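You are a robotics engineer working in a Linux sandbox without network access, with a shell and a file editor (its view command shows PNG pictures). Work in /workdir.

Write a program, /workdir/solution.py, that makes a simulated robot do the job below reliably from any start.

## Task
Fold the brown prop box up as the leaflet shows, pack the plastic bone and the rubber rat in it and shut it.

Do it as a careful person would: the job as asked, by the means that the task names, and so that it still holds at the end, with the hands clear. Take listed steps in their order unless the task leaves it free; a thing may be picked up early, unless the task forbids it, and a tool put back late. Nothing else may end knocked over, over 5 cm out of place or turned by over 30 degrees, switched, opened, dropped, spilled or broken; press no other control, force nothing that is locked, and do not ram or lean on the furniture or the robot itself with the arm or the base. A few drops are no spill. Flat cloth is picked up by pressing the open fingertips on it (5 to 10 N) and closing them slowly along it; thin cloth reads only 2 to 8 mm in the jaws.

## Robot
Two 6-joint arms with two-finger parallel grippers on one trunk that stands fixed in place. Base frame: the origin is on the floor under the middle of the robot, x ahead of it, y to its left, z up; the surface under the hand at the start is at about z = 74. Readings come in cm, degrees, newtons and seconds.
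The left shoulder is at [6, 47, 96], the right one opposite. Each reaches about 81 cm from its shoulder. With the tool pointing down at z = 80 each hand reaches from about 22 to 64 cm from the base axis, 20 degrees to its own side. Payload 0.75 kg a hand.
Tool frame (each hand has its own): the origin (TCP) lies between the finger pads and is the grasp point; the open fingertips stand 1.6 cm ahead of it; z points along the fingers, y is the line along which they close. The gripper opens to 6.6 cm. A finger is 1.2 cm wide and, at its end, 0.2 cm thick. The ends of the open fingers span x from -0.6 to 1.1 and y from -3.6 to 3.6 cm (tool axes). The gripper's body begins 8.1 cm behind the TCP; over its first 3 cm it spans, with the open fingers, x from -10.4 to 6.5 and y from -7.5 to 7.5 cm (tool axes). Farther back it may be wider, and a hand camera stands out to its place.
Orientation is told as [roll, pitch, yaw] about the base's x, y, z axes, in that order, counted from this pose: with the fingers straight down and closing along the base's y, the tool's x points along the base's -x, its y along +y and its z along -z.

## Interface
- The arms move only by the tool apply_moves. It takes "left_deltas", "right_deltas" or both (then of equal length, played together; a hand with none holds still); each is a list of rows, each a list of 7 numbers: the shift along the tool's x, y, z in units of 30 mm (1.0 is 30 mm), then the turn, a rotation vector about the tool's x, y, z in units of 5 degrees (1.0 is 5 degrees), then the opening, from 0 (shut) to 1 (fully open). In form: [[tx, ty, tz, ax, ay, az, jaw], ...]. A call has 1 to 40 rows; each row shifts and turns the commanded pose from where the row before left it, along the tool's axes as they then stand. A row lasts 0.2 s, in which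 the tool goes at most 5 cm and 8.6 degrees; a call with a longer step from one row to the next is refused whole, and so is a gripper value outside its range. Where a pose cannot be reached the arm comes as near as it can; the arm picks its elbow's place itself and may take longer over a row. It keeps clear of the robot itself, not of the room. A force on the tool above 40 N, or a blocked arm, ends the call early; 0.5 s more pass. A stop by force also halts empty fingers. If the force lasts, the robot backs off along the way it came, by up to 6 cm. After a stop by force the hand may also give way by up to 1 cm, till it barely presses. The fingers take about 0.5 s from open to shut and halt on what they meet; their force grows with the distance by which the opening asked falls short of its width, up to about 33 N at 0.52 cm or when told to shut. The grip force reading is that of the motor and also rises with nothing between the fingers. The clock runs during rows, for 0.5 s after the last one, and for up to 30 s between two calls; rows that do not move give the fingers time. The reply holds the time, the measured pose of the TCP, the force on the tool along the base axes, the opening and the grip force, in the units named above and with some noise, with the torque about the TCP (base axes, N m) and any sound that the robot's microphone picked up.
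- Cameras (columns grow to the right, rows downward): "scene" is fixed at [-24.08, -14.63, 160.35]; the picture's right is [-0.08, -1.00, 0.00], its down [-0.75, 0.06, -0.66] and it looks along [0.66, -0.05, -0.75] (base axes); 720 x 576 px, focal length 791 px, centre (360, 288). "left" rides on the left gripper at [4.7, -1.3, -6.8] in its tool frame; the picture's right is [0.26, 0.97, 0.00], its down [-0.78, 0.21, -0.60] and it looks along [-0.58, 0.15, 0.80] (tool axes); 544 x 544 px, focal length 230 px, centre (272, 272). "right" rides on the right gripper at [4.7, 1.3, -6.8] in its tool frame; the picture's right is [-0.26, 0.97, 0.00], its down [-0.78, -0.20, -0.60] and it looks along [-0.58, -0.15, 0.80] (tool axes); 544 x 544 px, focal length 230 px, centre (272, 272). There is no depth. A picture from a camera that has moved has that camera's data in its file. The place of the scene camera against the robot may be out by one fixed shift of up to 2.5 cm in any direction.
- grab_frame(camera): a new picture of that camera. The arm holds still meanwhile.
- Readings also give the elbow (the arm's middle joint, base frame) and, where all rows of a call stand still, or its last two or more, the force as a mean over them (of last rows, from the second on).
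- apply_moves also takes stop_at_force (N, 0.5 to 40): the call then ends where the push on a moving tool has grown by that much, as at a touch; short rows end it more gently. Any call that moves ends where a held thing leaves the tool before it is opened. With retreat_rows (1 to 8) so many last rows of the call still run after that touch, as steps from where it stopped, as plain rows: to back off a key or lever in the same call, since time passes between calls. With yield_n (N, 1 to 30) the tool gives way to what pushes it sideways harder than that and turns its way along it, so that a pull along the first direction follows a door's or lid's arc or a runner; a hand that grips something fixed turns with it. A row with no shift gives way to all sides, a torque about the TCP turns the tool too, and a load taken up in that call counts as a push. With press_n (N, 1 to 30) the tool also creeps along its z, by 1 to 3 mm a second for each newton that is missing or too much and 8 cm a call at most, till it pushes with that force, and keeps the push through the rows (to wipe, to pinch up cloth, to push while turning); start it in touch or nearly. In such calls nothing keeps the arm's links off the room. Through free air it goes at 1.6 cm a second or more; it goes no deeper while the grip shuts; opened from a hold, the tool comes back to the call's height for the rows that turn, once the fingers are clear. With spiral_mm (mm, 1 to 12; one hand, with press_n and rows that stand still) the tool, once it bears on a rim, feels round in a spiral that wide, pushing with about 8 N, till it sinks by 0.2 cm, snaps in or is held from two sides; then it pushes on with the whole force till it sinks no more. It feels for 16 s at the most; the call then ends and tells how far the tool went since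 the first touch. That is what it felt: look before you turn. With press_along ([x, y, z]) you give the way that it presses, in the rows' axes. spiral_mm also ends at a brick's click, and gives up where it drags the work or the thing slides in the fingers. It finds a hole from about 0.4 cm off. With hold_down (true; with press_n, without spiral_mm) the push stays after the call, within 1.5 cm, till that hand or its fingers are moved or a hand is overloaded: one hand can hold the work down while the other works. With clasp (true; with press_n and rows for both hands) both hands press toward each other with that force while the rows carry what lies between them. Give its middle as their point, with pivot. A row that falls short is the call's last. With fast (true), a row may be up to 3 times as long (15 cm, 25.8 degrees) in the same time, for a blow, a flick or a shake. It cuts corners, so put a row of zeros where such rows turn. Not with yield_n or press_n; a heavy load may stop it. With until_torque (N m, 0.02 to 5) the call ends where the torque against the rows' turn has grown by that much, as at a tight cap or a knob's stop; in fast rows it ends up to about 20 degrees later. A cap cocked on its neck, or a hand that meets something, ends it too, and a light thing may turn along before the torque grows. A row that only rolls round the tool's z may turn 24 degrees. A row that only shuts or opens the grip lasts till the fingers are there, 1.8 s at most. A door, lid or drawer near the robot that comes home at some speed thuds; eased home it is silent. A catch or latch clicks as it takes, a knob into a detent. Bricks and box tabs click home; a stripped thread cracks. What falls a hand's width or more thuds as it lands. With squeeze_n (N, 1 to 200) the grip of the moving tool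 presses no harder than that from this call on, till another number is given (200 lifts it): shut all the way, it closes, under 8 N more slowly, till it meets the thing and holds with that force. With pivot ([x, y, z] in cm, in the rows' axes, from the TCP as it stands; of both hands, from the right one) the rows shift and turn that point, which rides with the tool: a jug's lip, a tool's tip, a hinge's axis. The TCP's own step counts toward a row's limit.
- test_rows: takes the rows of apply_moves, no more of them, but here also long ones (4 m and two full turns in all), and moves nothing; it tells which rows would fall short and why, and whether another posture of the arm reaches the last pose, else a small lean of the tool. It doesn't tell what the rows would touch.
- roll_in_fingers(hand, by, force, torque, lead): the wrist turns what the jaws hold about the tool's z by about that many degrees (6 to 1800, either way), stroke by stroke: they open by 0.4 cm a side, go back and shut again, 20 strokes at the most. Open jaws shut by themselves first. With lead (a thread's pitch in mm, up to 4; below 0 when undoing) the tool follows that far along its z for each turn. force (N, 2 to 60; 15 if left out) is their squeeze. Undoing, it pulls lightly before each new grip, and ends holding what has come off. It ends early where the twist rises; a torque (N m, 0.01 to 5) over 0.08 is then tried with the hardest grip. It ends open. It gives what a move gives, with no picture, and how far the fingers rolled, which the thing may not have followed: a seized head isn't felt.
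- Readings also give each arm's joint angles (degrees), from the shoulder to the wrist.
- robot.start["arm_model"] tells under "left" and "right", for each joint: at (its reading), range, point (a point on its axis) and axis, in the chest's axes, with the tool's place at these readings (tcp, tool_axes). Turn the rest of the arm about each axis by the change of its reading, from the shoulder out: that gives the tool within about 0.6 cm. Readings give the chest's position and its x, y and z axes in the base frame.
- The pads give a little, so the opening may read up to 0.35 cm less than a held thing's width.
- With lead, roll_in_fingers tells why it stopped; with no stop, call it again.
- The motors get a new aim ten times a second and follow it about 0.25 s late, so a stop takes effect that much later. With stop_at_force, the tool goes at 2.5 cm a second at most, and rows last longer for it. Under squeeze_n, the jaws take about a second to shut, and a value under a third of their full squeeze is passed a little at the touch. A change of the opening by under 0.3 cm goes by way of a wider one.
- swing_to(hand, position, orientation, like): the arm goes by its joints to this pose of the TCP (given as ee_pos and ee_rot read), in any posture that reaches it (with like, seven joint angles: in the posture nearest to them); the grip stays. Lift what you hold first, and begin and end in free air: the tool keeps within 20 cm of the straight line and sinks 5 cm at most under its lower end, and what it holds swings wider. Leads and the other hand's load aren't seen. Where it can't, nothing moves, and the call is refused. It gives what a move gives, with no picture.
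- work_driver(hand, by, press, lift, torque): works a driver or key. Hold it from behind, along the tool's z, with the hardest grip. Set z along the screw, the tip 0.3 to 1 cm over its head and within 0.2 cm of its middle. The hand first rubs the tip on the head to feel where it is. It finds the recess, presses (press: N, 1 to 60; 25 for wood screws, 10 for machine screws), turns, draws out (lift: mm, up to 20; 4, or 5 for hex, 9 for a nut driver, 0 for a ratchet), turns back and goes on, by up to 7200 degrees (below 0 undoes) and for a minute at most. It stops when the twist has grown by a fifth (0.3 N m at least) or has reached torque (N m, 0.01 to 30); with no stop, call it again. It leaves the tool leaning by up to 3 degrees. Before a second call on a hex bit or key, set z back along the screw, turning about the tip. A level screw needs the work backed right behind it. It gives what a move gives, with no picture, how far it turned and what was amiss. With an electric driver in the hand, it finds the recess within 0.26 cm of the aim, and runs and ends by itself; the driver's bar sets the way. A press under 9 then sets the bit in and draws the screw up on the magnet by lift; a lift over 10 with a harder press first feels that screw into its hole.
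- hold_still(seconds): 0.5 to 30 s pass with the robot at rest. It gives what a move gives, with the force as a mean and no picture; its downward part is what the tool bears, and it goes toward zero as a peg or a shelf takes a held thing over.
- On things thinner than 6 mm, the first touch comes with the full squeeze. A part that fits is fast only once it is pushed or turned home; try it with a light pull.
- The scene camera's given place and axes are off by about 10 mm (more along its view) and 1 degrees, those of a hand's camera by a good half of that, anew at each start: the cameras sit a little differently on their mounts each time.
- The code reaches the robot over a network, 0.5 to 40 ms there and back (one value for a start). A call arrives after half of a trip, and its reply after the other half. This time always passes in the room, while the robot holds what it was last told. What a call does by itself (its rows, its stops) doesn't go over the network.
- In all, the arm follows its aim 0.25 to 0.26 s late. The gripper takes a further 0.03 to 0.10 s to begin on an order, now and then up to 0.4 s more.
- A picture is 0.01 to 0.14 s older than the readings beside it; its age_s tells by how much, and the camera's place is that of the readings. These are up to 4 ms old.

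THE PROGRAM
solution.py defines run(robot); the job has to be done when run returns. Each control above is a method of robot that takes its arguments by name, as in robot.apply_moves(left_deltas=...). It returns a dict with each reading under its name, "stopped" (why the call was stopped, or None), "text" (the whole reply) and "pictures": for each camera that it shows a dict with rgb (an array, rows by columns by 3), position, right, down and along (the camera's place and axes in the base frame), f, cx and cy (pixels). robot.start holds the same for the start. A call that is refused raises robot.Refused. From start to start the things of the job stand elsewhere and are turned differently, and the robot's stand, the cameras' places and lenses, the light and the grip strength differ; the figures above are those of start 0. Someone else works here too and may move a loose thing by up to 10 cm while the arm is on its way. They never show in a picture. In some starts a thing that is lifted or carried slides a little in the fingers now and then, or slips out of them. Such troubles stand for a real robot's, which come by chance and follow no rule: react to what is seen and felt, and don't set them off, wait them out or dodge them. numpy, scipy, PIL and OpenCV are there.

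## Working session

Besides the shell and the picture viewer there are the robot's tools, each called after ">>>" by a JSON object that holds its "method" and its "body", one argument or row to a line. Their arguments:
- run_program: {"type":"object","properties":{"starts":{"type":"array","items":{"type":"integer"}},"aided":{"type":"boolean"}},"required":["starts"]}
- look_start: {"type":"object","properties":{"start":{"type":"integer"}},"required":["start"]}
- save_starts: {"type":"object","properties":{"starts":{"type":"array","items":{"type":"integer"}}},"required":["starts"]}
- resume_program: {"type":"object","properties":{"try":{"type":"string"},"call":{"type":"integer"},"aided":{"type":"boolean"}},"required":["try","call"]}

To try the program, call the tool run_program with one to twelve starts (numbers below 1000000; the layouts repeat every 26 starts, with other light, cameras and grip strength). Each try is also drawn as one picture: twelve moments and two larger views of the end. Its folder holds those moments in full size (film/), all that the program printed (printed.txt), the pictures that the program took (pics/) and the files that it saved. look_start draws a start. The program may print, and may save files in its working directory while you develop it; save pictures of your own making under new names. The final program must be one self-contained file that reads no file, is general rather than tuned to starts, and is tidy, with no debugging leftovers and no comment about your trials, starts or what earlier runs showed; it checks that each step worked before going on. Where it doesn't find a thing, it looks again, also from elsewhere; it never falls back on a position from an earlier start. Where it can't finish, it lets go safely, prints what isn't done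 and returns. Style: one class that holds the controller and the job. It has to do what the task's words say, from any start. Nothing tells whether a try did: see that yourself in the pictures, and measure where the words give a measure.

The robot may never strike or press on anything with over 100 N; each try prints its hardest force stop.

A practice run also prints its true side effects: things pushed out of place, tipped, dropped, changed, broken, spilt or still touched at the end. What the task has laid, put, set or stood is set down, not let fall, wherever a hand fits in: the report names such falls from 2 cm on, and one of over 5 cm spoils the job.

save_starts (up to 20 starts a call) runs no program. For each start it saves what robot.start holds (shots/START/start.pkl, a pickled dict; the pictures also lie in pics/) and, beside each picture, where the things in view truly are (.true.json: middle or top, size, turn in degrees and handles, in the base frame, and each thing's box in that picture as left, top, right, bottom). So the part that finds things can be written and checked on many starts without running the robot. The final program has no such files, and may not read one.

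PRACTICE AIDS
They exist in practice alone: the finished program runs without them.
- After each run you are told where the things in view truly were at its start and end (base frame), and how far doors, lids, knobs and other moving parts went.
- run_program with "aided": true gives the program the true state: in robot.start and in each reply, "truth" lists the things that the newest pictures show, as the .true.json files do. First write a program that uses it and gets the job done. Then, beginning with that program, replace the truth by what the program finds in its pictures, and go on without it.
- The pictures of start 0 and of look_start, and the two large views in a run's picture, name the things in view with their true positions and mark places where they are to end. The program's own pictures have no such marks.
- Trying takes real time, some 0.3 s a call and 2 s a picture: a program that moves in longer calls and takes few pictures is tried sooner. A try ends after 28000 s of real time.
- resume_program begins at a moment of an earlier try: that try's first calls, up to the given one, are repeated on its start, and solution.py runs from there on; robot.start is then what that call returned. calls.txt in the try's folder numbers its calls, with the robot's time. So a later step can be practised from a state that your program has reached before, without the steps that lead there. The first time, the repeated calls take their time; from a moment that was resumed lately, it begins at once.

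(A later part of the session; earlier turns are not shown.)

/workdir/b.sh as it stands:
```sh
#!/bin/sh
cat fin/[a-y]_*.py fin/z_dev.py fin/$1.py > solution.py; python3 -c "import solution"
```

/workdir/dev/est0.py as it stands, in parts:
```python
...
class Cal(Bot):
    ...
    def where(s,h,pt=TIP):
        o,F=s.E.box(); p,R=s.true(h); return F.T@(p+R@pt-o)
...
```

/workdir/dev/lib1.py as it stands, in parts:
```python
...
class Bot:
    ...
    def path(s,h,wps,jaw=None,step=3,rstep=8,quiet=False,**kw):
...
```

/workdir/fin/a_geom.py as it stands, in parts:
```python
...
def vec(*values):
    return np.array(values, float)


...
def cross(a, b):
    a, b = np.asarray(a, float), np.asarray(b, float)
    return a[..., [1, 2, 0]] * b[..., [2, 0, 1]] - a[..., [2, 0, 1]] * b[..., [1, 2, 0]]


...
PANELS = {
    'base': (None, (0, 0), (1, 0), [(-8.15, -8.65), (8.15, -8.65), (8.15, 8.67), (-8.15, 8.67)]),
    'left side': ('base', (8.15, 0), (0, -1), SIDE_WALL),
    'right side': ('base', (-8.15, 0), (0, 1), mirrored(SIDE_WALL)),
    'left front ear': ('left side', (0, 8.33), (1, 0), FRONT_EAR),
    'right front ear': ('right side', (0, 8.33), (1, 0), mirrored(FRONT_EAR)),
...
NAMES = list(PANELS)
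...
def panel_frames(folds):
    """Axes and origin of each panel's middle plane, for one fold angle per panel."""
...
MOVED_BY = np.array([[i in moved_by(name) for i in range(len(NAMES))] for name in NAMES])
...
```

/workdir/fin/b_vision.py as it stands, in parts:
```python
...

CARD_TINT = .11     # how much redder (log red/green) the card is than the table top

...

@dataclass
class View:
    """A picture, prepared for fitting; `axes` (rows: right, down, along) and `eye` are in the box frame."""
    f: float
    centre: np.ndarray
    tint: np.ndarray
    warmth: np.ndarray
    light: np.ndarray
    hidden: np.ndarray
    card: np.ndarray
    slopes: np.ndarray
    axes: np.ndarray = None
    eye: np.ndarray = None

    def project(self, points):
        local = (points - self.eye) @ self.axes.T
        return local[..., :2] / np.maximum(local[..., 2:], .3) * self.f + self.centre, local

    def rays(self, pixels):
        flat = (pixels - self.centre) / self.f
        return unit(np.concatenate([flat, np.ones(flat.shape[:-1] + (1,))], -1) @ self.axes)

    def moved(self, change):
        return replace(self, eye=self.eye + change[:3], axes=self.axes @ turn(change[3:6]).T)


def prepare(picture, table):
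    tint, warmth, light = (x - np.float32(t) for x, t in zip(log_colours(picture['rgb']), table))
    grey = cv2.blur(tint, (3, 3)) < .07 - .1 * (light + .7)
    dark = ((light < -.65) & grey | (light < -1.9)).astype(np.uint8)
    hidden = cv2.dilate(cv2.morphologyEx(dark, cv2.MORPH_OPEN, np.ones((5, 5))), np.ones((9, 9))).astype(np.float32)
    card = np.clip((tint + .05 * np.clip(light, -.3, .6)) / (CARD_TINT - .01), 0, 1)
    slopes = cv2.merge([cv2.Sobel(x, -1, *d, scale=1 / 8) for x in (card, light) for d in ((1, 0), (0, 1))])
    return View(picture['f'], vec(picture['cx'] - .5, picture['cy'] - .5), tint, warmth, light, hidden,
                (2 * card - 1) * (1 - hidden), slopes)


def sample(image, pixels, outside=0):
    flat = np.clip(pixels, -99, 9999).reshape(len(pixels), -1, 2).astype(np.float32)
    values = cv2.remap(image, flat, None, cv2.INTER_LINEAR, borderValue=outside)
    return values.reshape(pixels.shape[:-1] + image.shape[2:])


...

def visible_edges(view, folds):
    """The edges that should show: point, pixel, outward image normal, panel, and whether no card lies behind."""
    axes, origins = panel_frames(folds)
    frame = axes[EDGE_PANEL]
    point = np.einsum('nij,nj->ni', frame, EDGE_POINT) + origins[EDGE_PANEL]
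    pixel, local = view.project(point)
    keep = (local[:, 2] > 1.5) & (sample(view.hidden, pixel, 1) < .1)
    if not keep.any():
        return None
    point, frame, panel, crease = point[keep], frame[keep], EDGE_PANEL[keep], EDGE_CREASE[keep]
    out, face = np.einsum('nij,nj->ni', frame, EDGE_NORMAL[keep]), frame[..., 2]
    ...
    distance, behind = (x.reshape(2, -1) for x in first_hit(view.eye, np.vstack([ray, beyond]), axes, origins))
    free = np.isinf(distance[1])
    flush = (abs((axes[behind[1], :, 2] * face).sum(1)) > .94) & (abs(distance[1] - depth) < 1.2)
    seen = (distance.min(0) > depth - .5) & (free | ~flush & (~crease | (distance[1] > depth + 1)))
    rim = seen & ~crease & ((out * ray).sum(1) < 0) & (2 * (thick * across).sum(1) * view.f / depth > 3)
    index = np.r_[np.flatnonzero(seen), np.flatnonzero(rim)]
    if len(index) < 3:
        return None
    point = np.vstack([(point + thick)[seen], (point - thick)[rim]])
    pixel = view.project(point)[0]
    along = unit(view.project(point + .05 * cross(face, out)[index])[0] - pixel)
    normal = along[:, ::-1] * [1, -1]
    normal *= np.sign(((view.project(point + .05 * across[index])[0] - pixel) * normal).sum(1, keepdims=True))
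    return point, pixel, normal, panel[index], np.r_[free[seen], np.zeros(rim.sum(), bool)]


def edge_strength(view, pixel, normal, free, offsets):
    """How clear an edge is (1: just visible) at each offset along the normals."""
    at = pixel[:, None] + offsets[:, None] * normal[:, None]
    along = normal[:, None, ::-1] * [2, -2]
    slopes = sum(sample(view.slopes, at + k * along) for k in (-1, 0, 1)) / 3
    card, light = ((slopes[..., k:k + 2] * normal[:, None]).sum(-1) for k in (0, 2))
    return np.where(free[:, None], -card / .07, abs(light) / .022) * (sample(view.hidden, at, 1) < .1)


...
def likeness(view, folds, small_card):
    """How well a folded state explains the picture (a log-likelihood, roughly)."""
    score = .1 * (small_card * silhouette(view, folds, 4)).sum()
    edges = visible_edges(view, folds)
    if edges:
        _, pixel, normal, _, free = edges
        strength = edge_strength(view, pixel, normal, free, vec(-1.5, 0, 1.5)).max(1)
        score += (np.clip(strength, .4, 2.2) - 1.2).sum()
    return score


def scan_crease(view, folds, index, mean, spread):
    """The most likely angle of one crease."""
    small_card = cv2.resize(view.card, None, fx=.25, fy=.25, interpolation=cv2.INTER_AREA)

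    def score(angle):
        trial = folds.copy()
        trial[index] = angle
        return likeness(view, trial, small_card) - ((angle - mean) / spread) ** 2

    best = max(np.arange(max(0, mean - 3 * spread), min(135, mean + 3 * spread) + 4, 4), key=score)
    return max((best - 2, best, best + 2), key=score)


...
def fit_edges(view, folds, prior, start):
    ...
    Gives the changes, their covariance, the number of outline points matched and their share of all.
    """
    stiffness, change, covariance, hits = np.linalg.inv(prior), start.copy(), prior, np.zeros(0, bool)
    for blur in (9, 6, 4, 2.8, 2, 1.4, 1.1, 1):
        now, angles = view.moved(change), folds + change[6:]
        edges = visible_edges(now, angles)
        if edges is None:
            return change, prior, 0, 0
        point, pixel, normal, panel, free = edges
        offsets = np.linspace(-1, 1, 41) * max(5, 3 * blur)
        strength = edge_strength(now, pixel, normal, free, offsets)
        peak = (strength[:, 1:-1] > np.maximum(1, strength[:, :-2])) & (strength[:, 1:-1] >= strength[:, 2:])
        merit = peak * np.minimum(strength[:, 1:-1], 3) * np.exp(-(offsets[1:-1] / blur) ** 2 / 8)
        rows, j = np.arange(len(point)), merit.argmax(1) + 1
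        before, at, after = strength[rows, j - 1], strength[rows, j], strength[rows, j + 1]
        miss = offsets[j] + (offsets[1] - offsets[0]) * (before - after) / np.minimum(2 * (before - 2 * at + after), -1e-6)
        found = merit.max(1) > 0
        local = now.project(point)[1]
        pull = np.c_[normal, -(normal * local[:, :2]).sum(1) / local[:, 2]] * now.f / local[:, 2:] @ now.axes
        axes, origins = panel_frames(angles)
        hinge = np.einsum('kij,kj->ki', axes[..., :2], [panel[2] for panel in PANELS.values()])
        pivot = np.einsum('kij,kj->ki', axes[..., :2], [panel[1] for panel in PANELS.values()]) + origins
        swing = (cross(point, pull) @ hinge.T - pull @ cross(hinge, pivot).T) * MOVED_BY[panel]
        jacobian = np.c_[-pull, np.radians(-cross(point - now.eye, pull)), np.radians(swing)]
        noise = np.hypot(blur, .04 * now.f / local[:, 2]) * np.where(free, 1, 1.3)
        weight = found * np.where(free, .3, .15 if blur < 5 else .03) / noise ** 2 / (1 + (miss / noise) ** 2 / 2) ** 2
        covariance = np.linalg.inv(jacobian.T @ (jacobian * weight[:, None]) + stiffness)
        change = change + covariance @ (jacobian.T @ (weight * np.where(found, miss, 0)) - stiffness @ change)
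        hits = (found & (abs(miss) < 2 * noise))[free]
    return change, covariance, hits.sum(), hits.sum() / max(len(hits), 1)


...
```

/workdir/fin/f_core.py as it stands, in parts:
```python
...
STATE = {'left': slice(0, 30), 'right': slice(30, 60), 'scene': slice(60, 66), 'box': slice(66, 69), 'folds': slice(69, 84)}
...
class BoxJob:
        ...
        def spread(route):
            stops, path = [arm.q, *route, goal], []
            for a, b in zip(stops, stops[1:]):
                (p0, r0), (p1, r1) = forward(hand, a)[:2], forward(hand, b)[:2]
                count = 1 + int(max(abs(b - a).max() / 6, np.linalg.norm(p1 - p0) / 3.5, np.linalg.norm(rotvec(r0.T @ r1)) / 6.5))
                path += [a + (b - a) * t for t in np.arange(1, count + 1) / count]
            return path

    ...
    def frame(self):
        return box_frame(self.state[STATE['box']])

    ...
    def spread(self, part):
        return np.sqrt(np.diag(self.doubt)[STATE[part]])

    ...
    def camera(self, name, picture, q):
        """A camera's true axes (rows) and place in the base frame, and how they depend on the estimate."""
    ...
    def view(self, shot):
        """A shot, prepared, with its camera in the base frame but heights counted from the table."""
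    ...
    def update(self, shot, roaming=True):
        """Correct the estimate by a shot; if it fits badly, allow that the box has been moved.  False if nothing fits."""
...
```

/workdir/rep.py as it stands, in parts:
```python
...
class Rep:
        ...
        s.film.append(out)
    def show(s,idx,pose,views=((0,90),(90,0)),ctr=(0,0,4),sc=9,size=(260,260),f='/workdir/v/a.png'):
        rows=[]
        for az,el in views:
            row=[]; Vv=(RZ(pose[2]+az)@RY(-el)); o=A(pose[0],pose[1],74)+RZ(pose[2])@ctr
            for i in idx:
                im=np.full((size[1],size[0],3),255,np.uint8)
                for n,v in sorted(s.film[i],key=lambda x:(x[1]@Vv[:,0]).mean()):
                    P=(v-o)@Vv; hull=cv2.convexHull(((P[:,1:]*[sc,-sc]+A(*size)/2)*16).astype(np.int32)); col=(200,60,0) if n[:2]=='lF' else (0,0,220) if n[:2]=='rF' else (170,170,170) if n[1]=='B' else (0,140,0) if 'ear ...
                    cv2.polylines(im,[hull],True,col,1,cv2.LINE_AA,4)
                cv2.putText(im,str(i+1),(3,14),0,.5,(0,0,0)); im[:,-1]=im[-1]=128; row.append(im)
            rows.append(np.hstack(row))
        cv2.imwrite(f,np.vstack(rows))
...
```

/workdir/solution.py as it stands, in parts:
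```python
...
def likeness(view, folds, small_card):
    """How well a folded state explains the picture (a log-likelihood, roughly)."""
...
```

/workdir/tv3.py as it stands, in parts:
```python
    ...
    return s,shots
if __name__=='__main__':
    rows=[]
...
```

```bash
cd /workdir; cat runs/056_start7/log.txt; echo; cat runs/056_start15/log.txt
```

```text
#0 == 0 finding the things t=0 real=0
#7   look s ok 331:1.00 (50,-20,-12)e(1.4,-0.7,0.1) 
#9   look r ok 301:1.00 (49,-19,-12)e(0.3,-0.1,0.1) 
#11   look r ok 211:0.96 (49,-19,-12)e(0.1,0.3,-0.2) 
#13   look r ok 118:1.00 (49,-19,-12)e(0.1,0.3,-0.2) 
#15   look r BAD 0:0.00 0:0.00 (49,-19,-12)e(0.1,0.3,-0.2) 
#17   look r ok 243:1.00 (49,-19,-12)e(-0.2,0.0,-0.3) 
#17 == 1 measuring the right hand t=29 real=33
#19   look r ok 138:0.99 (49,-19,-12)e(-0.2,0.0,-0.2) 
#21   look r ok 257:0.98 (49,-19,-12)e(-0.2,-0.1,-0.3) 
#23   look r ok 172:0.90 (49,-19,-12)e(-0.2,0.0,-0.3) 
#25   look r ok 181:0.91 (49,-19,-12)e(-0.2,0.0,-0.3) 
#27   look r ok 214:0.97 (49,-19,-12)e(-0.2,0.0,-0.3) 
#29   look r ok 161:0.95 (49,-19,-12)e(-0.2,0.0,-0.3) 
#31   look r ok 159:0.87 (49,-19,-12)e(-0.1,0.0,-0.3) 
#31 == 2 raising the left side t=66 real=64
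#31  drag (49,-19,-12) -> (44,-24,-12)
#33   look r ok 57:0.98 (49,-19,-12)e(-0.1,0.0,-0.3) 
#39   look r ok 60:0.97 (45,-23,-11)e(-0.1,0.0,-0.1) 
#41   look r ok 46:1.00 (45,-23,-11)e(-0.2,0.0,0.1) 
#41  stroke -0 sq10 (0,1) 10 1
#48   look r ok 42:1.00 (45,-24,-12)e(-0.1,-0.6,-0.7) ls=11~6/0
#48  stroke 11 sq10 (0,1) 10 1
#55   look r BAD 20:0.91 (45,-24,-12)e(0.3,-0.5,0.3) ls=24~7/6
#57   look r ok 166:0.92 (44,-23,-12)e(-0.1,0.0,-0.2) ls=6~1/6
#59   look r BAD 24:1.00 (44,-23,-12)e(-0.1,0.0,-0.2) 
#59  stroke 6 sq11 (0,1) 10 1
#66   look r BAD 8:1.00 (44,-23,-12)e(1.1,-0.1,0.8) ls=19~7/24
#68   look r ok 159:0.92 (43,-23,-13)e(-0.1,-0.1,-0.1) ls=22~2/24
#70   look r BAD 10:1.00 (43,-23,-13)e(-0.1,-0.1,-0.1) 
#72   look r BAD 25:1.00 (43,-23,-13)e(-0.1,-0.1,-0.1) 
#74   look r ok 165:0.90 (43,-23,-13)e(-0.1,0.0,0.0) 
#76   look r BAD 27:1.00 (43,-23,-13)e(-0.1,0.0,0.0) 
#76  stroke 23 sq11 (0,-1) 10 -1
#83   look r BAD 10:1.00 (43,-23,-13)e(1.7,-0.2,1.0) ls=35~6/31
#85   look r ok 135:0.89 (41,-23,-15)e(-0.1,0.0,-0.7) ls=32~2/31
#87   look r BAD 21:1.00 (41,-23,-15)e(-0.1,0.0,-0.7) 
#87  stroke 32 sq11 (0,-1) 10 -1
#95   look r BAD 0:0.00 0:0.00 (41,-23,-15)e(2.0,-0.3,0.3) ls=57~13/65
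#97   look r ok 121:0.86 (39,-22,-15)e(-0.1,0.1,0.0) ls=66~1/65
#99   look r BAD 16:0.84 10:0.27 (39,-22,-15)e(-0.1,0.1,0.0) ls=66~1/65
#99  overbend 66
#106   look r BAD 3:1.00 (39,-22,-15)e(1.1,0.0,0.0) ls=80~7/83
#108   look r ok 116:0.88 (38,-22,-15)e(-0.1,0.1,0.3) ls=84~1/83
#110   look r BAD 10:1.00 (38,-22,-15)e(-0.1,0.1,0.3) 
#110 == 3 raising the right side t=285 real=367
#110  drag (38,-22,-15) -> (44,-24,-6)
#112   look r ok 44:0.96 (38,-22,-15)e(-0.1,0.2,0.2) 
#118   look r ok 47:0.96 (43,-23,-15)e(-0.2,0.1,0.0) 
#120   look r ok 81:1.00 (43,-23,-15)e(-0.1,0.1,0.0) 
#120  stroke -0 sq10 (0,1) 10 1
#127   look r ok 42:0.98 (44,-23,-16)e(0.0,0.1,0.3) rs=20~2/21
#129   look r ok 78:0.96 (44,-23,-16)e(-0.1,0.1,-0.1) 
#129  stroke 21 sq10 (0,1) 10 1
#137   look r ok 35:0.92 (45,-24,-17)e(0.0,0.1,-0.5) rs=40~2/41
#139   look r ok 64:1.00 (45,-24,-18)e(-0.1,0.2,-0.8) 
#139  stroke 41 sq10 (0,-1) 10 1
#147   look r ok 56:1.00 (47,-25,-19)e(-0.1,0.2,-0.2) rs=63~1/64
#147  overbend 63
#154   look r ok 74:1.00 (48,-25,-20)e(0.0,0.1,-0.7) rs=81~1/82
#154 == 4 turning the left front ear in t=433 real=544
#154  drag (48,-25,-20) -> (38,-24,0)
#156   look r ok 42:0.93 (48,-25,-20)e(-0.1,0.0,-0.7) 
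#162   look r ok 52:0.91 (40,-24,-8)e(-0.1,0.3,-0.3) 
#164   look r ok 157:0.97 (40,-24,-8)e(-0.2,0.2,-0.4) 
#171   look r BAD 27:0.84 27:0.96 (40,-24,-8)e(1.2,1.5,-4.4) ls=83~2/83 rs=82~2/81 lfe=21~11/31
#173   look r ok 113:0.86 (38,-25,-4)e(-0.2,0.3,0.1) lfe=30~2/31
#175   look r ok 59:1.00 (38,-25,-4)e(-0.1,0.2,-0.1) 
#177   look r ok 39:0.93 (38,-25,-4)e(-0.1,0.1,-0.2) 
#184   look r ok 63:0.98 (39,-27,-2)e(0.0,-0.2,-0.1) lfe=77~1/79
#184 == 5 turning the right front ear in t=510 real=668
#184  drag (39,-27,-2) -> (38,-24,0)
#186   look r ok 40:0.93 (39,-27,-2)e(0.0,-0.2,-0.2) 
#192   look r ok 42:0.91 (38,-24,-1)e(0.0,-0.1,-0.4) 
#194   look r ok 88:0.98 (38,-24,-1)e(0.0,0.0,-0.3) 
#201   look r ok 112:0.99 (38,-25,-1)e(-0.1,-0.1,-0.4) rfe=31~1/37
#203   look r ok 125:0.91 (38,-25,-1)e(-0.1,-0.1,-0.4) rfe=31~1/37
#210   look r ok 122:0.94 (37,-26,-7)e(-0.2,0.0,-0.3) rfe=80~1/84
#210 == 6 turning the left back ear in t=572 real=764
#212   look r ok 80:0.88 (37,-26,-7)e(-0.1,-0.1,-0.2) 
#219   look r ok 38:0.88 (36,-23,-15)e(-0.5,-0.1,0.6) lbe=21~1/22
#219  drag (36,-23,-15) -> (36,-22,0)
#221   look r ok 44:0.90 (36,-23,-16)e(-0.3,0.0,0.3) 
#227   look r ok 55:0.98 (36,-22,-12)e(-0.2,0.1,-0.1) 
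#227  drag (36,-22,-12) -> (36,-22,0)
#229   look r ok 46:0.96 (36,-22,-12)e(-0.2,0.1,-0.2) 
#235   look r ok 51:0.96 (36,-23,-9)e(-0.1,0.2,-0.4) 
#235  drag (36,-23,-9) -> (36,-22,0)
#241   look r ok 51:0.98 (36,-22,-7)e(-0.1,0.2,-0.7) 
#241  drag (36,-22,-7) -> (36,-22,0)
#247   look r ok 49:0.96 (36,-23,-4)e(-0.1,0.1,-0.3) 
#247  drag (36,-23,-4) -> (36,-22,0)
#253   look r ok 49:0.98 (36,-22,-3)e(-0.1,0.1,-0.6) 
#255   look r ok 77:0.88 (36,-22,-2)e(-0.1,0.1,-0.4) 
#262   look r ok 49:0.92 (36,-21,-2)e(0.0,0.5,0.2) lbe=32~2/38
#264   look r ok 42:0.93 (36,-22,-2)e(0.0,0.5,0.2) lbe=32~1/38
#271   look r ok 49:0.84 50:0.86 (38,-20,-10)e(-0.3,0.3,-0.3) ls=81~1/80 rs=80~3/77 lfe=79~2/78 rfe=82~3/82 lbe=84~1/85
#271 == 7 turning the right back ear in t=711 real=968
#271  drag (38,-20,-10) -> (36,-22,0)
#273   look r ok 46:0.98 (38,-20,-10)e(-0.2,0.3,-0.4) 
#279   look r ok 48:0.98 (36,-22,-8)e(-0.2,0.2,-0.5) 
#279  drag (36,-22,-8) -> (36,-22,0)
#285   look r ok 49:0.94 (36,-23,-5)e(-0.1,0.2,-0.1) 
#285  drag (36,-23,-5) -> (36,-22,0)
#291   look r ok 50:0.93 (37,-23,-3)e(-0.2,0.2,-0.3) 
#293   look r ok 102:0.87 (36,-23,-3)e(-0.2,0.2,-0.4) 
#296   ! stopped in row 24 (right): the held thing left the tool (-3.5,-9.9,0.4)
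#297   ! stopped in row 3 (right): the held thing left the tool (-3.5,-9.9,0.3)
#302   look r BAD 23:0.61 34:0.81 (36,-23,-3)e(-0.3,-3.8,-8.4) ls=81~2/80 rs=79~2/82 lfe=79~3/77 rfe=82~2/82 lbe=84~2/84 rbe=21~11/16
#304   look r ok 142:0.88 (37,-19,5)e(0.5,0.0,0.3) rbe=17~2/16
#306   look r ok 10:0.18 46:0.92 (37,-19,5)e(-0.3,0.3,-0.1) ls=81~2/80 rs=83~1/82 lfe=77~3/77 rfe=82~5/82 lbe=82~1/84
#306  drag (37,-19,5) -> (42,-20,6)
#308   look r ok 46:0.96 (37,-19,5)e(-0.3,0.3,-0.1) rfe=83~1/82
#314   look r ok 44:0.96 (42,-19,4)e(-0.2,0.2,0.2) 
#316   look r ok 111:0.85 (42,-20,4)e(-0.2,0.2,0.0) 
#323   look r ok 53:0.90 (42,-19,4)e(-0.3,0.4,-0.6) rbe=32~1/37
#325   look r ok 130:0.96 (42,-19,5)e(-0.3,0.4,-0.4) 
#332   look r ok 148:0.97 (40,-17,16)e(-0.1,0.7,-0.2) rbe=74~2/86
#332 == DONE
#332 == END t=855 real=1173

#0 == 0 finding the things t=0 real=0
#7   look s ok 276:0.99 (37,-21,-9)e(-3.3,-0.7,0.3) 
#9   look r ok 303:1.00 (41,-20,-9)e(0.3,0.3,-0.4) 
#11   look r ok 189:0.94 (41,-20,-9)e(0.4,0.3,-0.3) 
#13   look r ok 97:1.00 (41,-20,-9)e(0.4,0.4,-0.2) 
#15   look r BAD 0:0.00 2:0.06 (41,-20,-9)e(0.4,0.4,-0.2) 
#17   look r ok 262:1.00 (41,-20,-9)e(0.5,0.3,-0.3) 
#17 == 1 measuring the right hand t=30 real=34
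#19   look r ok 134:0.91 (41,-20,-9)e(0.7,0.3,-0.3) 
#21   look r ok 205:0.97 (41,-20,-9)e(0.7,0.3,-0.4) 
#23   look r ok 165:0.95 (41,-20,-9)e(0.8,0.3,-0.5) 
#25   look r ok 160:0.95 (41,-20,-9)e(0.8,0.3,-0.4) 
#27   look r ok 198:0.98 (41,-20,-9)e(0.8,0.3,-0.4) 
#29   look r ok 239:0.99 (41,-20,-9)e(0.9,0.2,-0.5) 
#31   look r ok 184:0.98 (41,-20,-9)e(0.8,0.2,-0.4) 
#31 == 2 raising the left side t=66 real=65
#33   look r ok 72:1.00 (41,-20,-9)e(0.8,0.2,-0.4) 
#33  stroke -0 sq10 (0,-1) 10 -1
#40   look r BAD 15:0.94 (41,-20,-9)e(1.6,0.1,1.6) ls=15~8/11
#42   look r ok 166:0.93 (41,-20,-11)e(0.8,0.1,0.2) ls=13~2/11
#44   look r BAD 31:0.97 (41,-20,-11)e(0.8,0.1,0.2) 
#44  stroke 13 sq10 (0,-1) 10 -1
#51   look r BAD 10:0.77 0:0.00 (41,-20,-11)e(2.3,-0.4,2.2) ls=26~7/26
#53   look r ok 164:0.90 (39,-20,-13)e(0.9,-0.1,0.2) ls=27~2/26
#55   look r BAD 18:0.95 (39,-20,-13)e(0.9,-0.1,0.2) 
#55  stroke 27 sq10 (0,-1) 10 -1
#62   look r BAD 5:0.08 4:0.14 (39,-20,-13)e(2.6,-0.4,1.2) ls=38~6/36
#64   look r ok 148:0.91 (37,-20,-14)e(1.0,0.0,0.2) ls=38~1/36
#66   look r BAD 22:0.96 (37,-20,-14)e(1.0,0.0,0.2) 
#66  stroke 38 sq10 (0,-1) 10 -1
#74   look r BAD 2:0.08 0:0.00 (37,-20,-14)e(2.4,-0.3,0.2) ls=59~11/67
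#76   look r ok 125:0.87 (36,-19,-14)e(1.0,0.1,-0.1) ls=68~1/67
#78   look r BAD 7:0.64 6:0.23 (36,-19,-14)e(1.0,0.1,-0.1) ls=68~1/67
#78  drag (36,-19,-14) -> (40,-24,6)
#80   look r ok 46:0.94 (36,-19,-14)e(0.9,0.1,-0.1) 
#86   look r ok 70:0.91 (40,-23,-12)e(0.5,0.2,0.0) 
#88   look r BAD 17:0.40 18:0.78 (40,-23,-12)e(0.5,0.2,0.0) ls=68~1/67
#90   look r ok 167:0.89 (40,-23,-12)e(0.7,0.1,0.1) 
#92   look r BAD 13:0.65 10:0.27 (40,-23,-12)e(0.7,0.1,0.1) ls=68~1/67
#92  overbend 68
#99   look r BAD 2:0.67 3:0.05 (40,-23,-12)e(1.6,0.0,0.1) ls=80~7/84
#101   look r ok 132:0.89 (39,-23,-12)e(0.9,0.2,0.0) ls=84~1/84
#103   look r BAD 7:1.00 (39,-23,-12)e(0.9,0.2,0.0) 
#103 == 3 raising the right side t=259 real=323
#105   look r ok 68:0.97 (39,-23,-12)e(0.9,0.2,-0.1) 
#105  stroke 0 sq10 (0,-1) 10 1
#112   look r ok 50:0.93 (40,-23,-13)e(1.1,0.3,-0.3) rs=15~8/27
#114   look r ok 50:0.96 (40,-23,-13)e(0.9,0.3,0.1) rs=24~3/27
#114  stroke 24 sq10 (0,-1) 10 -1
#121   look r ok 41:0.73 43:0.81 (40,-23,-13)e(1.0,0.2,0.2) ls=83~2/83 rs=38~6/55
#121  stroke 38 sq10 (0,-1) 10 -1
#129   look r ok 42:0.95 (41,-23,-13)e(0.9,0.1,0.1) rs=69~1/70
#131   look r ok 53:1.00 (41,-23,-13)e(0.9,0.2,0.0) 
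#131  overbend 69
#138   look r ok 62:0.98 (42,-24,-14)e(1.0,0.2,0.1) rs=85~1/87 rfe=-0~0/-10 rbe=-0~0/-10
#138 == 4 turning the left front ear in t=389 real=472
#140   look r ok 151:0.95 (42,-24,-14)e(0.9,0.0,0.4) rfe=-0~0/-10 rbe=-0~0/-10
#147   look r ok 48:0.98 (41,-24,-12)e(0.9,0.1,0.3) lfe=24~1/35 rfe=-0~0/-10 rbe=-0~1/-10
#149   look r ok 135:0.95 (41,-24,-12)e(0.9,0.1,0.3) lfe=24~1/35 rfe=-0~0/-10 rbe=-0~1/-10
#156   look r ok 46:0.98 (41,-24,-12)e(1.0,0.0,0.5) lfe=30~1/38 rfe=-0~1/-10 rbe=-0~1/-10
#158   look r BAD 21:0.81 24:0.92 (41,-24,-12)e(1.0,0.0,0.5) ls=82~1/81 rs=85~2/86 lfe=30~1/38 rfe=-0~1/-10 rbe=-0~1/-10
#160   look r BAD 109:0.69 110:0.71 (41,-24,-12)e(1.0,0.0,0.5) ls=82~1/81 rs=85~2/86 lfe=30~1/38 rfe=-0~1/-10 rbe=-0~1/-10
#162   look r ok 138:0.88 (41,-24,-13)e(0.9,0.2,0.4) lfe=30~1/38 rfe=-0~1/-10 rbe=-0~1/-10
#164   look r BAD 21:0.81 25:0.93 (41,-24,-13)e(0.9,0.2,0.4) ls=82~1/81 rs=86~1/86 lfe=30~1/38 rfe=-0~1/-10 rbe=-0~1/-10
#171   look r ok 58:0.98 (43,-26,-5)e(0.7,-0.1,-0.6) lfe=81~1/80 rfe=-0~1/-10 rbe=-0~1/-10
#171 == 5 turning the right front ear in t=471 real=600
#171  drag (43,-26,-5) -> (38,-24,0)
#173   look r ok 48:0.87 (43,-27,-5)e(0.9,-0.2,-0.8) rfe=-0~1/-10 rbe=-0~1/-10
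#179   look r ok 47:0.90 (39,-24,0)e(1.0,0.0,-0.4) rfe=-0~1/-10 rbe=-0~1/-10
#181   look r ok 74:0.84 70:0.83 (39,-24,0)e(0.9,0.0,-0.3) ls=81~1/80 rs=86~1/86 lfe=81~1/80 rfe=0~1/-10 rbe=-0~1/-10
#182   ! stopped in row 7 (right): F at 49 N  (-5.8,11.0,4.3)
#183   ! stopped in row 3 (right): F at 40 N  (-5.8,10.7,3.0)
#190   look r ok 111:1.00 (39,-25,-2)e(1.0,0.1,-0.1) rfe=36~1/36 rbe=-0~1/-10
#192   look r ok 118:0.89 (39,-25,-2)e(1.0,0.0,0.0) rbe=-0~1/-10
#195   ! stopped in row 32 (right): the held thing left the tool (-6.0,4.6,0.6)
#196   ! stopped in row 1 (right): the held thing left the tool (-6.0,4.6,0.6)
#201   look r ok 119:0.86 (38,-26,-12)e(0.8,0.0,-0.8) rfe=76~1/79 rbe=-0~1/-10
#201 == 6 turning the left back ear in t=538 real=707
#201  drag (38,-26,-12) -> (38,-24,0)
#203   look r ok 45:0.83 45:0.83 (38,-26,-12)e(0.9,-0.1,-0.8) ls=80~1/80 rs=84~1/81 lfe=80~1/80 rfe=76~1/79 rbe=-0~1/-10
#209   look r ok 48:0.86 (38,-24,-7)e(1.0,-0.1,-0.2) rbe=-0~1/-10
#211   look r ok 82:0.89 (38,-24,-7)e(1.0,-0.1,0.0) rbe=-0~1/-10
#218   look r ok 42:0.88 (38,-22,-10)e(0.7,0.1,0.6) lbe=23~1/25 rbe=-0~1/-10
#220   look r ok 77:0.91 (38,-22,-11)e(0.8,0.2,0.4) rbe=-0~1/-10
#227   look r ok 44:0.88 (37,-20,-11)e(1.1,0.2,-0.4) lbe=32~1/34 rbe=-0~1/-10
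#234   look r ok 48:0.83 46:0.79 (39,-19,-17)e(0.8,0.1,-0.1) ls=81~1/80 rs=84~3/80 lfe=81~3/80 rfe=76~3/78 lbe=84~1/85 rbe=-0~1/-10
#234 == 7 turning the right back ear in t=622 real=826
#236   look r ok 102:0.82 105:0.85 (39,-19,-17)e(0.8,0.1,-0.3) ls=81~1/80 rs=82~1/80 lfe=81~3/80 rfe=76~2/78 lbe=84~1/85 rbe=-0~1/-10
#237   ! stopped in row 8 (right): F at 49 N  (-6.9,-10.5,4.0)
#244   look r BAD 1:0.02 33:0.52 (39,-19,-17)e(-3.1,8.0,25.7) ls=81~2/80 rs=82~2/32 lfe=81~3/79 rfe=76~3/77 lbe=84~2/84 rbe=21~11/-2
#246   look r BAD 18:0.12 107:0.76 (39,-19,-17)e(-3.1,8.0,25.7) ls=81~2/80 rs=82~2/32 lfe=81~3/79 rfe=76~3/77 lbe=84~2/84 rbe=21~11/-2
#248   look r BAD 41:0.22 144:0.72 (39,-19,-17)e(-3.1,8.0,25.7) ls=81~2/80 rs=82~2/32 lfe=81~3/79 rfe=76~3/77 lbe=84~2/84 rbe=21~11/-2
#250   look r BAD 5:0.03 100:0.64 (39,-19,-17)e(-3.1,8.0,25.7) ls=81~2/80 rs=82~2/32 lfe=81~3/79 rfe=76~3/77 lbe=84~2/84 rbe=21~11/-2
#252   look r BAD 23:0.13 133:0.66 (39,-19,-17)e(-3.1,8.0,25.7) ls=81~2/80 rs=82~2/32 lfe=81~3/79 rfe=76~3/77 lbe=84~2/84 rbe=21~11/-2
#254   look r BAD 14:0.07 115:0.65 (39,-19,-17)e(-3.1,8.0,25.7) ls=81~2/80 rs=82~2/32 lfe=81~3/79 rfe=76~3/77 lbe=84~2/84 rbe=21~11/-2
#256   look r BAD 33:0.19 144:0.67 (39,-19,-17)e(-3.1,8.0,25.7) ls=81~2/80 rs=82~2/32 lfe=81~3/79 rfe=76~3/77 lbe=84~2/84 rbe=21~11/-2
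#257   look s BAD 23:0.09 138:0.69 (39,-19,-17)e(-3.1,8.0,25.7) ls=81~2/80 rs=82~2/32 lfe=81~3/79 rfe=76~3/77 lbe=84~2/84 rbe=21~11/-2
#257 == FAIL the box cannot be made out
#257 == END t=678 real=901
```

```bash
cd /workdir; cat > vw.py <<'EOF'
# python3 vw.py run shotno... : refit shots and draw the result (green fit, red truth folds)
import sys,pickle,types,numpy as np,cv2,importlib
sys.path.insert(0,'/workdir'); from solution import *
def job(d):
    s=BoxJob.__new__(BoxJob); s.state=d['state'].copy(); s.doubt=d['doubt'].copy(); s.colours=dict(d['colours']); s.items=dict(d['items']); s.masks={}; s.fresh=None; return s
def load(run,n):
    d=pickle.load(open(f'/workdir/runs/{run}/shot{int(n):03d}.pkl','rb')); c,p,q=d['shot']; p=dict(p); p['rgb']=cv2.imdecode(p['rgb'],1); return d,(c,p,q)
def draw(s,shot,folds,im,col):
    v=s.view(shot); axes,eye,_=s.camera(*shot); o,f=s.frame(); v.axes,v.eye=axes@f,f.T@(eye-o)
    e=visible_edges(v,folds)
    if e:
        for px,fr in zip(e[1],e[4]): cv2.circle(im,(int(px[0]+.5),int(px[1]+.5)),2 if fr else 1,col,-1)
if __name__=='__main__':
    ims=[]; run=None
    for a in sys.argv[1:]:
        if '_' in a: run=a; continue
        d,shot=load(run,a); s=job(d); ok=s.update(shot); im=shot[1]['rgb'][...,::-1].copy()
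        f=s.state[STATE['folds']]; t=np.array([d['T'].get(n,{}).get('now',f[i]) for i,n in enumerate(NAMES)])
        if abs(t-f).max()>4: draw(s,shot,t,im,(0,0,255))
        draw(s,shot,f,im,(0,255,0)); cv2.putText(im,f'{a} {ok}',(5,20),0,.7,(255,0,0),2); ims.append(cv2.resize(im,(500,500)))
    while len(ims)%3 and len(ims)>3: ims.append(0*ims[0])
    cv2.imwrite('/workdir/v/a.png',np.vstack([np.hstack(ims[i:i+3]) for i in range(0,len(ims),3)]))
EOF
python3 vw.py 056_start15 40 147 149 056_start7 201 332 57
```

```text
(no output)
```

View /workdir/v/a.png

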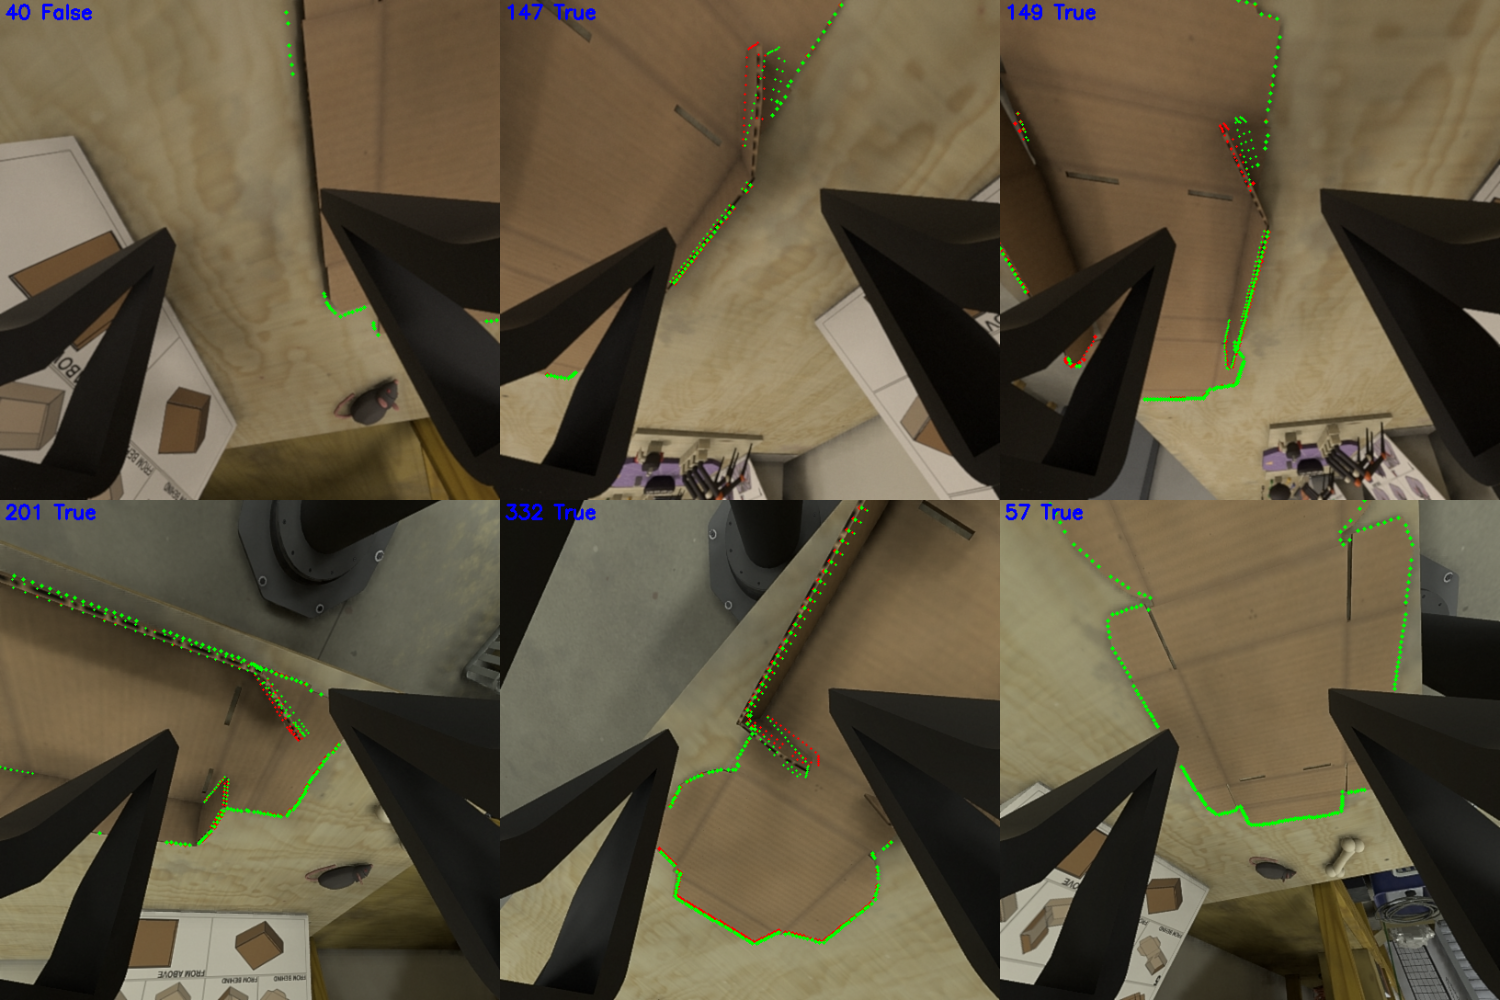

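```bash
cd /workdir; cat > ev.py <<'EOF'
# python3 ev.py run... : refit all shots with doubtful folds, error statistics against truth
import sys,glob,re; from vw import *
E=[];bad=0;N=0
for run in sys.argv[1:]:
    for f in sorted(glob.glob(f'runs/{run}/shot*.pkl')):
        n=int(re.search(r'shot(\d+)',f).group(1)); d,shot=load(run,n); s=job(d); sd=s.spread('folds')
        idx=[i for i in np.flatnonzero(sd>4) if NAMES[i] in d['T']]
        if not idx: continue
        ok=s.update(shot); N+=1
        if not ok: bad+=1; continue
        for i in idx:
            e=s.state[69+i]-d['T'][NAMES[i]]['now']; E.append(e)
            if abs(e)>4: print(run,n,NAMES[i],f"{d['state'][69+i]:.0f}~{sd[i]:.0f} -> {s.state[69+i]:.0f}~{s.spread('folds')[i]:.0f} true {d['T'][NAMES[i]]['now']:.0f}")
print(N,'shots',bad,'bad; rms',np.std(E).round(1),'median',np.median(np.abs(E)).round(1))
EOF
python3 ev.py 056_start7 056_start15 | tail -1
python3 - <<'EOF'
import re
p='/workdir/fin/b_vision.py'; s=open(p).read()
s=s.replace("""    slopes: np.ndarray
    axes""","""    slopes: np.ndarray
    flutes: np.ndarray
    axes""")
s=s.replace("""    return View(picture['f'], vec(picture['cx'] - .5, picture['cy'] - .5), tint, warmth, light, hidden,
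                (2 * card - 1) * (1 - hidden), slopes)""","""    flutes = cv2.GaussianBlur(cv2.morphologyEx(light, cv2.MORPH_BLACKHAT, np.ones((7, 7))), (0, 0), 1.5) * (1 - hidden)
    return View(picture['f'], vec(picture['cx'] - .5, picture['cy'] - .5), tint, warmth, light, hidden,
                (2 * card - 1) * (1 - hidden), slopes, flutes)""")
s=s.replace('''def visible_edges(view, folds):
    """The edges that should show: point, pixel, outward image normal, panel, and whether no card lies behind."""
''','''@dataclass
class Edges:
    """The box's edges that should show in a view."""
    point: np.ndarray
    pixel: np.ndarray
    normal: np.ndarray      # outward, in the picture
    panel: np.ndarray
    free: np.ndarray        # whether no card lies behind
    cuts: np.ndarray        # pixels on the cut faces, where the card's dark flutes show


def visible_edges(view, folds):
''')
s=s.replace("""    point = np.vstack([(point + thick)[seen], (point - thick)[rim]])
    pixel = view.project(point)[0]""","""    point, cuts = np.vstack([(point + thick)[seen], (point - thick)[rim]]), pixel[keep][rim]
    pixel = view.project(point)[0]""")
s=s.replace("    return point, pixel, normal, panel[index], np.r_[free[seen], np.zeros(rim.sum(), bool)]","    return Edges(point, pixel, normal, panel[index], np.r_[free[seen], np.zeros(rim.sum(), bool)], cuts)")
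s=s.replace('''def edge_strength(view, pixel, normal, free, offsets):
    """How clear an edge is (1: just visible) at each offset along the normals."""
    at = pixel[:, None] + offsets[:, None] * normal[:, None]
    along = normal[:, None, ::-1] * [2, -2]
    slopes = sum(sample(view.slopes, at + k * along) for k in (-1, 0, 1)) / 3
    card, light = ((slopes[..., k:k + 2] * normal[:, None]).sum(-1) for k in (0, 2))
    return np.where(free[:, None], -card / .07, abs(light) / .022) * (sample(view.hidden, at, 1) < .1)
''','''def edge_strength(view, edges, offsets):
    """How clear an edge is (1: just visible) at each offset along the normals."""
    normal = edges.normal[:, None]
    at = edges.pixel[:, None] + offsets[:, None] * normal
    slopes = sum(sample(view.slopes, at + k * normal[..., ::-1] * [2, -2]) for k in (-1, 0, 1)) / 3
    card, light = ((slopes[..., k:k + 2] * normal).sum(-1) for k in (0, 2))
    return np.where(edges.free[:, None], -card / .07, abs(light) / .022) * (sample(view.hidden, at, 1) < .1)


def edge_motion(view, folds, edges, blur):
    """How far each edge moves in the picture as the camera moves and the creases turn, and how well it can be placed."""
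    point, local = edges.point, view.project(edges.point)[1]
    pull = np.c_[edges.normal, -(edges.normal * local[:, :2]).sum(1) / local[:, 2]] * view.f / local[:, 2:] @ view.axes
    axes, origins = panel_frames(folds)
    hinge = np.einsum('kij,kj->ki', axes[..., :2], [panel[2] for panel in PANELS.values()])
    pivot = np.einsum('kij,kj->ki', axes[..., :2], [panel[1] for panel in PANELS.values()]) + origins
    swing = (cross(point, pull) @ hinge.T - pull @ cross(hinge, pivot).T) * MOVED_BY[edges.panel]
    return (np.c_[-pull, np.radians(-cross(point - view.eye, pull)), np.radians(swing)],
            np.hypot(blur, .04 * view.f / local[:, 2]) * np.where(edges.free, 1, 1.3))


def shortcoming(view, folds, spreads, spot):
    """How poorly a view would show where a spot of the box is and how the doubtful creases stand."""
    edges = visible_edges(view, folds)
    if edges is None:
        return 99
    jacobian, noise = edge_motion(view, folds, edges, 1)
    weight = np.where(edges.free, .2, .02) / noise ** 2
    left = np.linalg.inv(jacobian.T @ (jacobian * weight[:, None]) + np.diag(np.r_[2, 2, .3, .5, .5, 4, spreads + .3] ** -2.))
    moves = np.c_[np.eye(3), np.radians(cross(np.eye(3), spot - view.eye).T)][:2]
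    return (np.sqrt(np.trace(moves @ left[:6, :6] @ moves.T)) / .12 + np.sqrt(np.diag(left)[6:])[spreads > 4].sum() / 2
            + max(0, 90 - edges.free.sum()) / 25)
''')
s=s.replace("""        _, pixel, normal, _, free = edges
        strength = edge_strength(view, pixel, normal, free, vec(-1.5, 0, 1.5)).max(1)
        score += (np.clip(strength, .4, 2.2) - 1.2).sum()
""","""        score += (np.clip(edge_strength(view, edges, vec(-1.5, 0, 1.5)).max(1), .4, 2.2) - 1.2).sum()
        score += (np.clip(sample(view.flutes, edges.cuts) / FL, .5, FM) - 1).sum() if len(edges.cuts) else 0
""")
s=s.replace("np.arange(max(0, mean - 3 * spread), min","np.arange(max(-16 * ('ear' in NAMES[index]), mean - 3 * spread), min")
a=s.index("        point, pixel, normal, panel, free = edges\n"); b=s.index("        peak = (strength")
s=s[:a]+"        offsets = np.linspace(-1, 1, 41) * max(5, 3 * blur)\n        strength = edge_strength(now, edges, offsets)\n"+s[b:]
s=s.replace("np.arange(len(point)), merit","np.arange(len(merit)), merit")
a=s.index("        local = now.project(point)[1]\n"); b=s.index("        weight = found *")
s=s[:a]+"        jacobian, noise = edge_motion(now, angles, edges, blur)\n"+s[b:]
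s=s.replace("found * np.where(free, .3","found * np.where(edges.free, .3").replace("< 2 * noise))[free]","< 2 * noise))[edges.free]")
s=s.replace("CARD_TINT = .11 ","import os\nFL,FM=eval(os.environ.get('FL','.05,4'))\nCARD_TINT = .11 ")
open(p,'w').write(s)
EOF
sed -i 's/zip(e\[1\],e\[4\])/zip(e.pixel,e.free)/' vw.py; ./b.sh x2; for f in .05,4 .08,4; do FL=$f python3 ev.py 056_start7 056_start15; done
```

```text
59 shots 20 bad; rms 4.8 median 1.4
056_start7 48 left side 15~8 -> 11~6 true 0
056_start7 201 right front ear 21~11 -> 31~1 true 37
056_start7 262 left back ear 28~5 -> 32~2 true 38
056_start7 323 right back ear 27~5 -> 32~1 true 37
056_start7 332 right back ear 65~17 -> 74~2 true 86
056_start15 112 right side 15~8 -> 15~8 true 27
056_start15 121 right side 36~6 -> 38~5 true 55
056_start15 147 left front ear 21~11 -> 24~1 true 35
056_start15 156 left front ear 29~5 -> 30~1 true 38
59 shots 20 bad; rms 4.8 median 1.4
056_start7 48 left side 15~8 -> 11~6 true 0
056_start7 201 right front ear 21~11 -> 31~1 true 37
056_start7 262 left back ear 28~5 -> 32~2 true 38
056_start7 323 right back ear 27~5 -> 32~1 true 37
056_start7 332 right back ear 65~17 -> 74~2 true 86
056_start15 112 right side 15~8 -> 15~8 true 27
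056_start15 121 right side 36~6 -> 38~6 true 55
056_start15 147 left front ear 21~11 -> 24~1 true 35
056_start15 156 left front ear 29~5 -> 30~1 true 38
59 shots 20 bad; rms 4.8 median 1.4
```

```bash
cd /workdir; cat > t1.py <<'EOF'
import sys; from vw import *
import solution as S
o=S.scan_crease
def sc(view,folds,index,mean,spread):
    r=o(view,folds,index,mean,spread); small=cv2.resize(view.card,None,fx=.25,fy=.25,interpolation=cv2.INTER_AREA); out=[]
    for a in np.arange(true-16,true+9,4):
        f=folds.copy(); f[index]=a; e=visible_edges(view,f); out.append(f'{a:.0f}:{likeness(view,f,small):.0f}/{len(e.cuts)}/{sample(view.flutes,e.cuts).sum() if len(e.cuts) else 0:.1f}')
    print(NAMES[index],r.round(),*out); return r
S.scan_crease=sc
ims=[]
for run,n,true in(('056_start15',147,35),('056_start7',262,38),('056_start7',323,37),('056_start7',332,86)):
    d,shot=load(run,n); s=job(d); print(n); s.update(shot); v=s.view(shot)
    im=shot[1]['rgb'][...,::-1].copy(); draw(s,shot,s.state[69:],im,(0,255,0))
    ims.append(np.vstack([im[:400,100:500],cv2.cvtColor(np.clip(v.flutes*1000,0,255).astype(np.uint8),cv2.COLOR_GRAY2BGR)[:400,100:500]]))
cv2.imwrite('v/a.png',np.hstack(ims))
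EOF
python3 t1.py
```

```text
147
left front ear 36.0 19:458/34/0.1 23:464/34/0.0 27:461/34/0.1 31:465/34/0.3 35:471/35/0.6 39:459/35/0.2 43:449/36/0.5
left front ear 36.0 19:619/26/5.8 23:626/26/5.8 27:623/26/5.8 31:630/27/6.1 35:647/28/6.7 39:628/30/6.6 43:615/31/6.3
262
left back ear 37.0 22:678/25/5.7 26:684/25/5.7 30:696/25/6.1 34:730/25/7.6 38:755/25/7.6 42:696/25/5.8 46:668/25/5.5
left back ear 33.0 22:697/24/5.4 26:708/24/5.6 30:723/24/6.5 34:737/24/6.8 38:680/24/4.8 42:668/24/4.8 46:666/24/4.8
323
right back ear 34.0 21:511/40/1.3 25:519/40/1.4 29:528/40/1.7 33:565/40/3.7 37:572/40/2.6 41:539/40/1.7 45:527/40/1.6
right back ear 34.0 21:661/33/4.2 25:667/33/4.4 29:678/33/4.7 33:704/33/6.0 37:671/33/3.9 41:653/33/3.8 45:655/33/3.9
332
right back ear 83.0 70:749/41/7.2 74:756/41/7.4 78:771/41/7.9 82:803/41/9.5 86:790/41/7.8 90:754/41/7.0 94:745/41/7.0
right back ear 79.0 70:761/38/6.5 74:771/38/6.9 78:787/38/7.2 82:789/38/7.2 86:757/38/6.0 90:745/38/6.1 94:745/38/6.1
```

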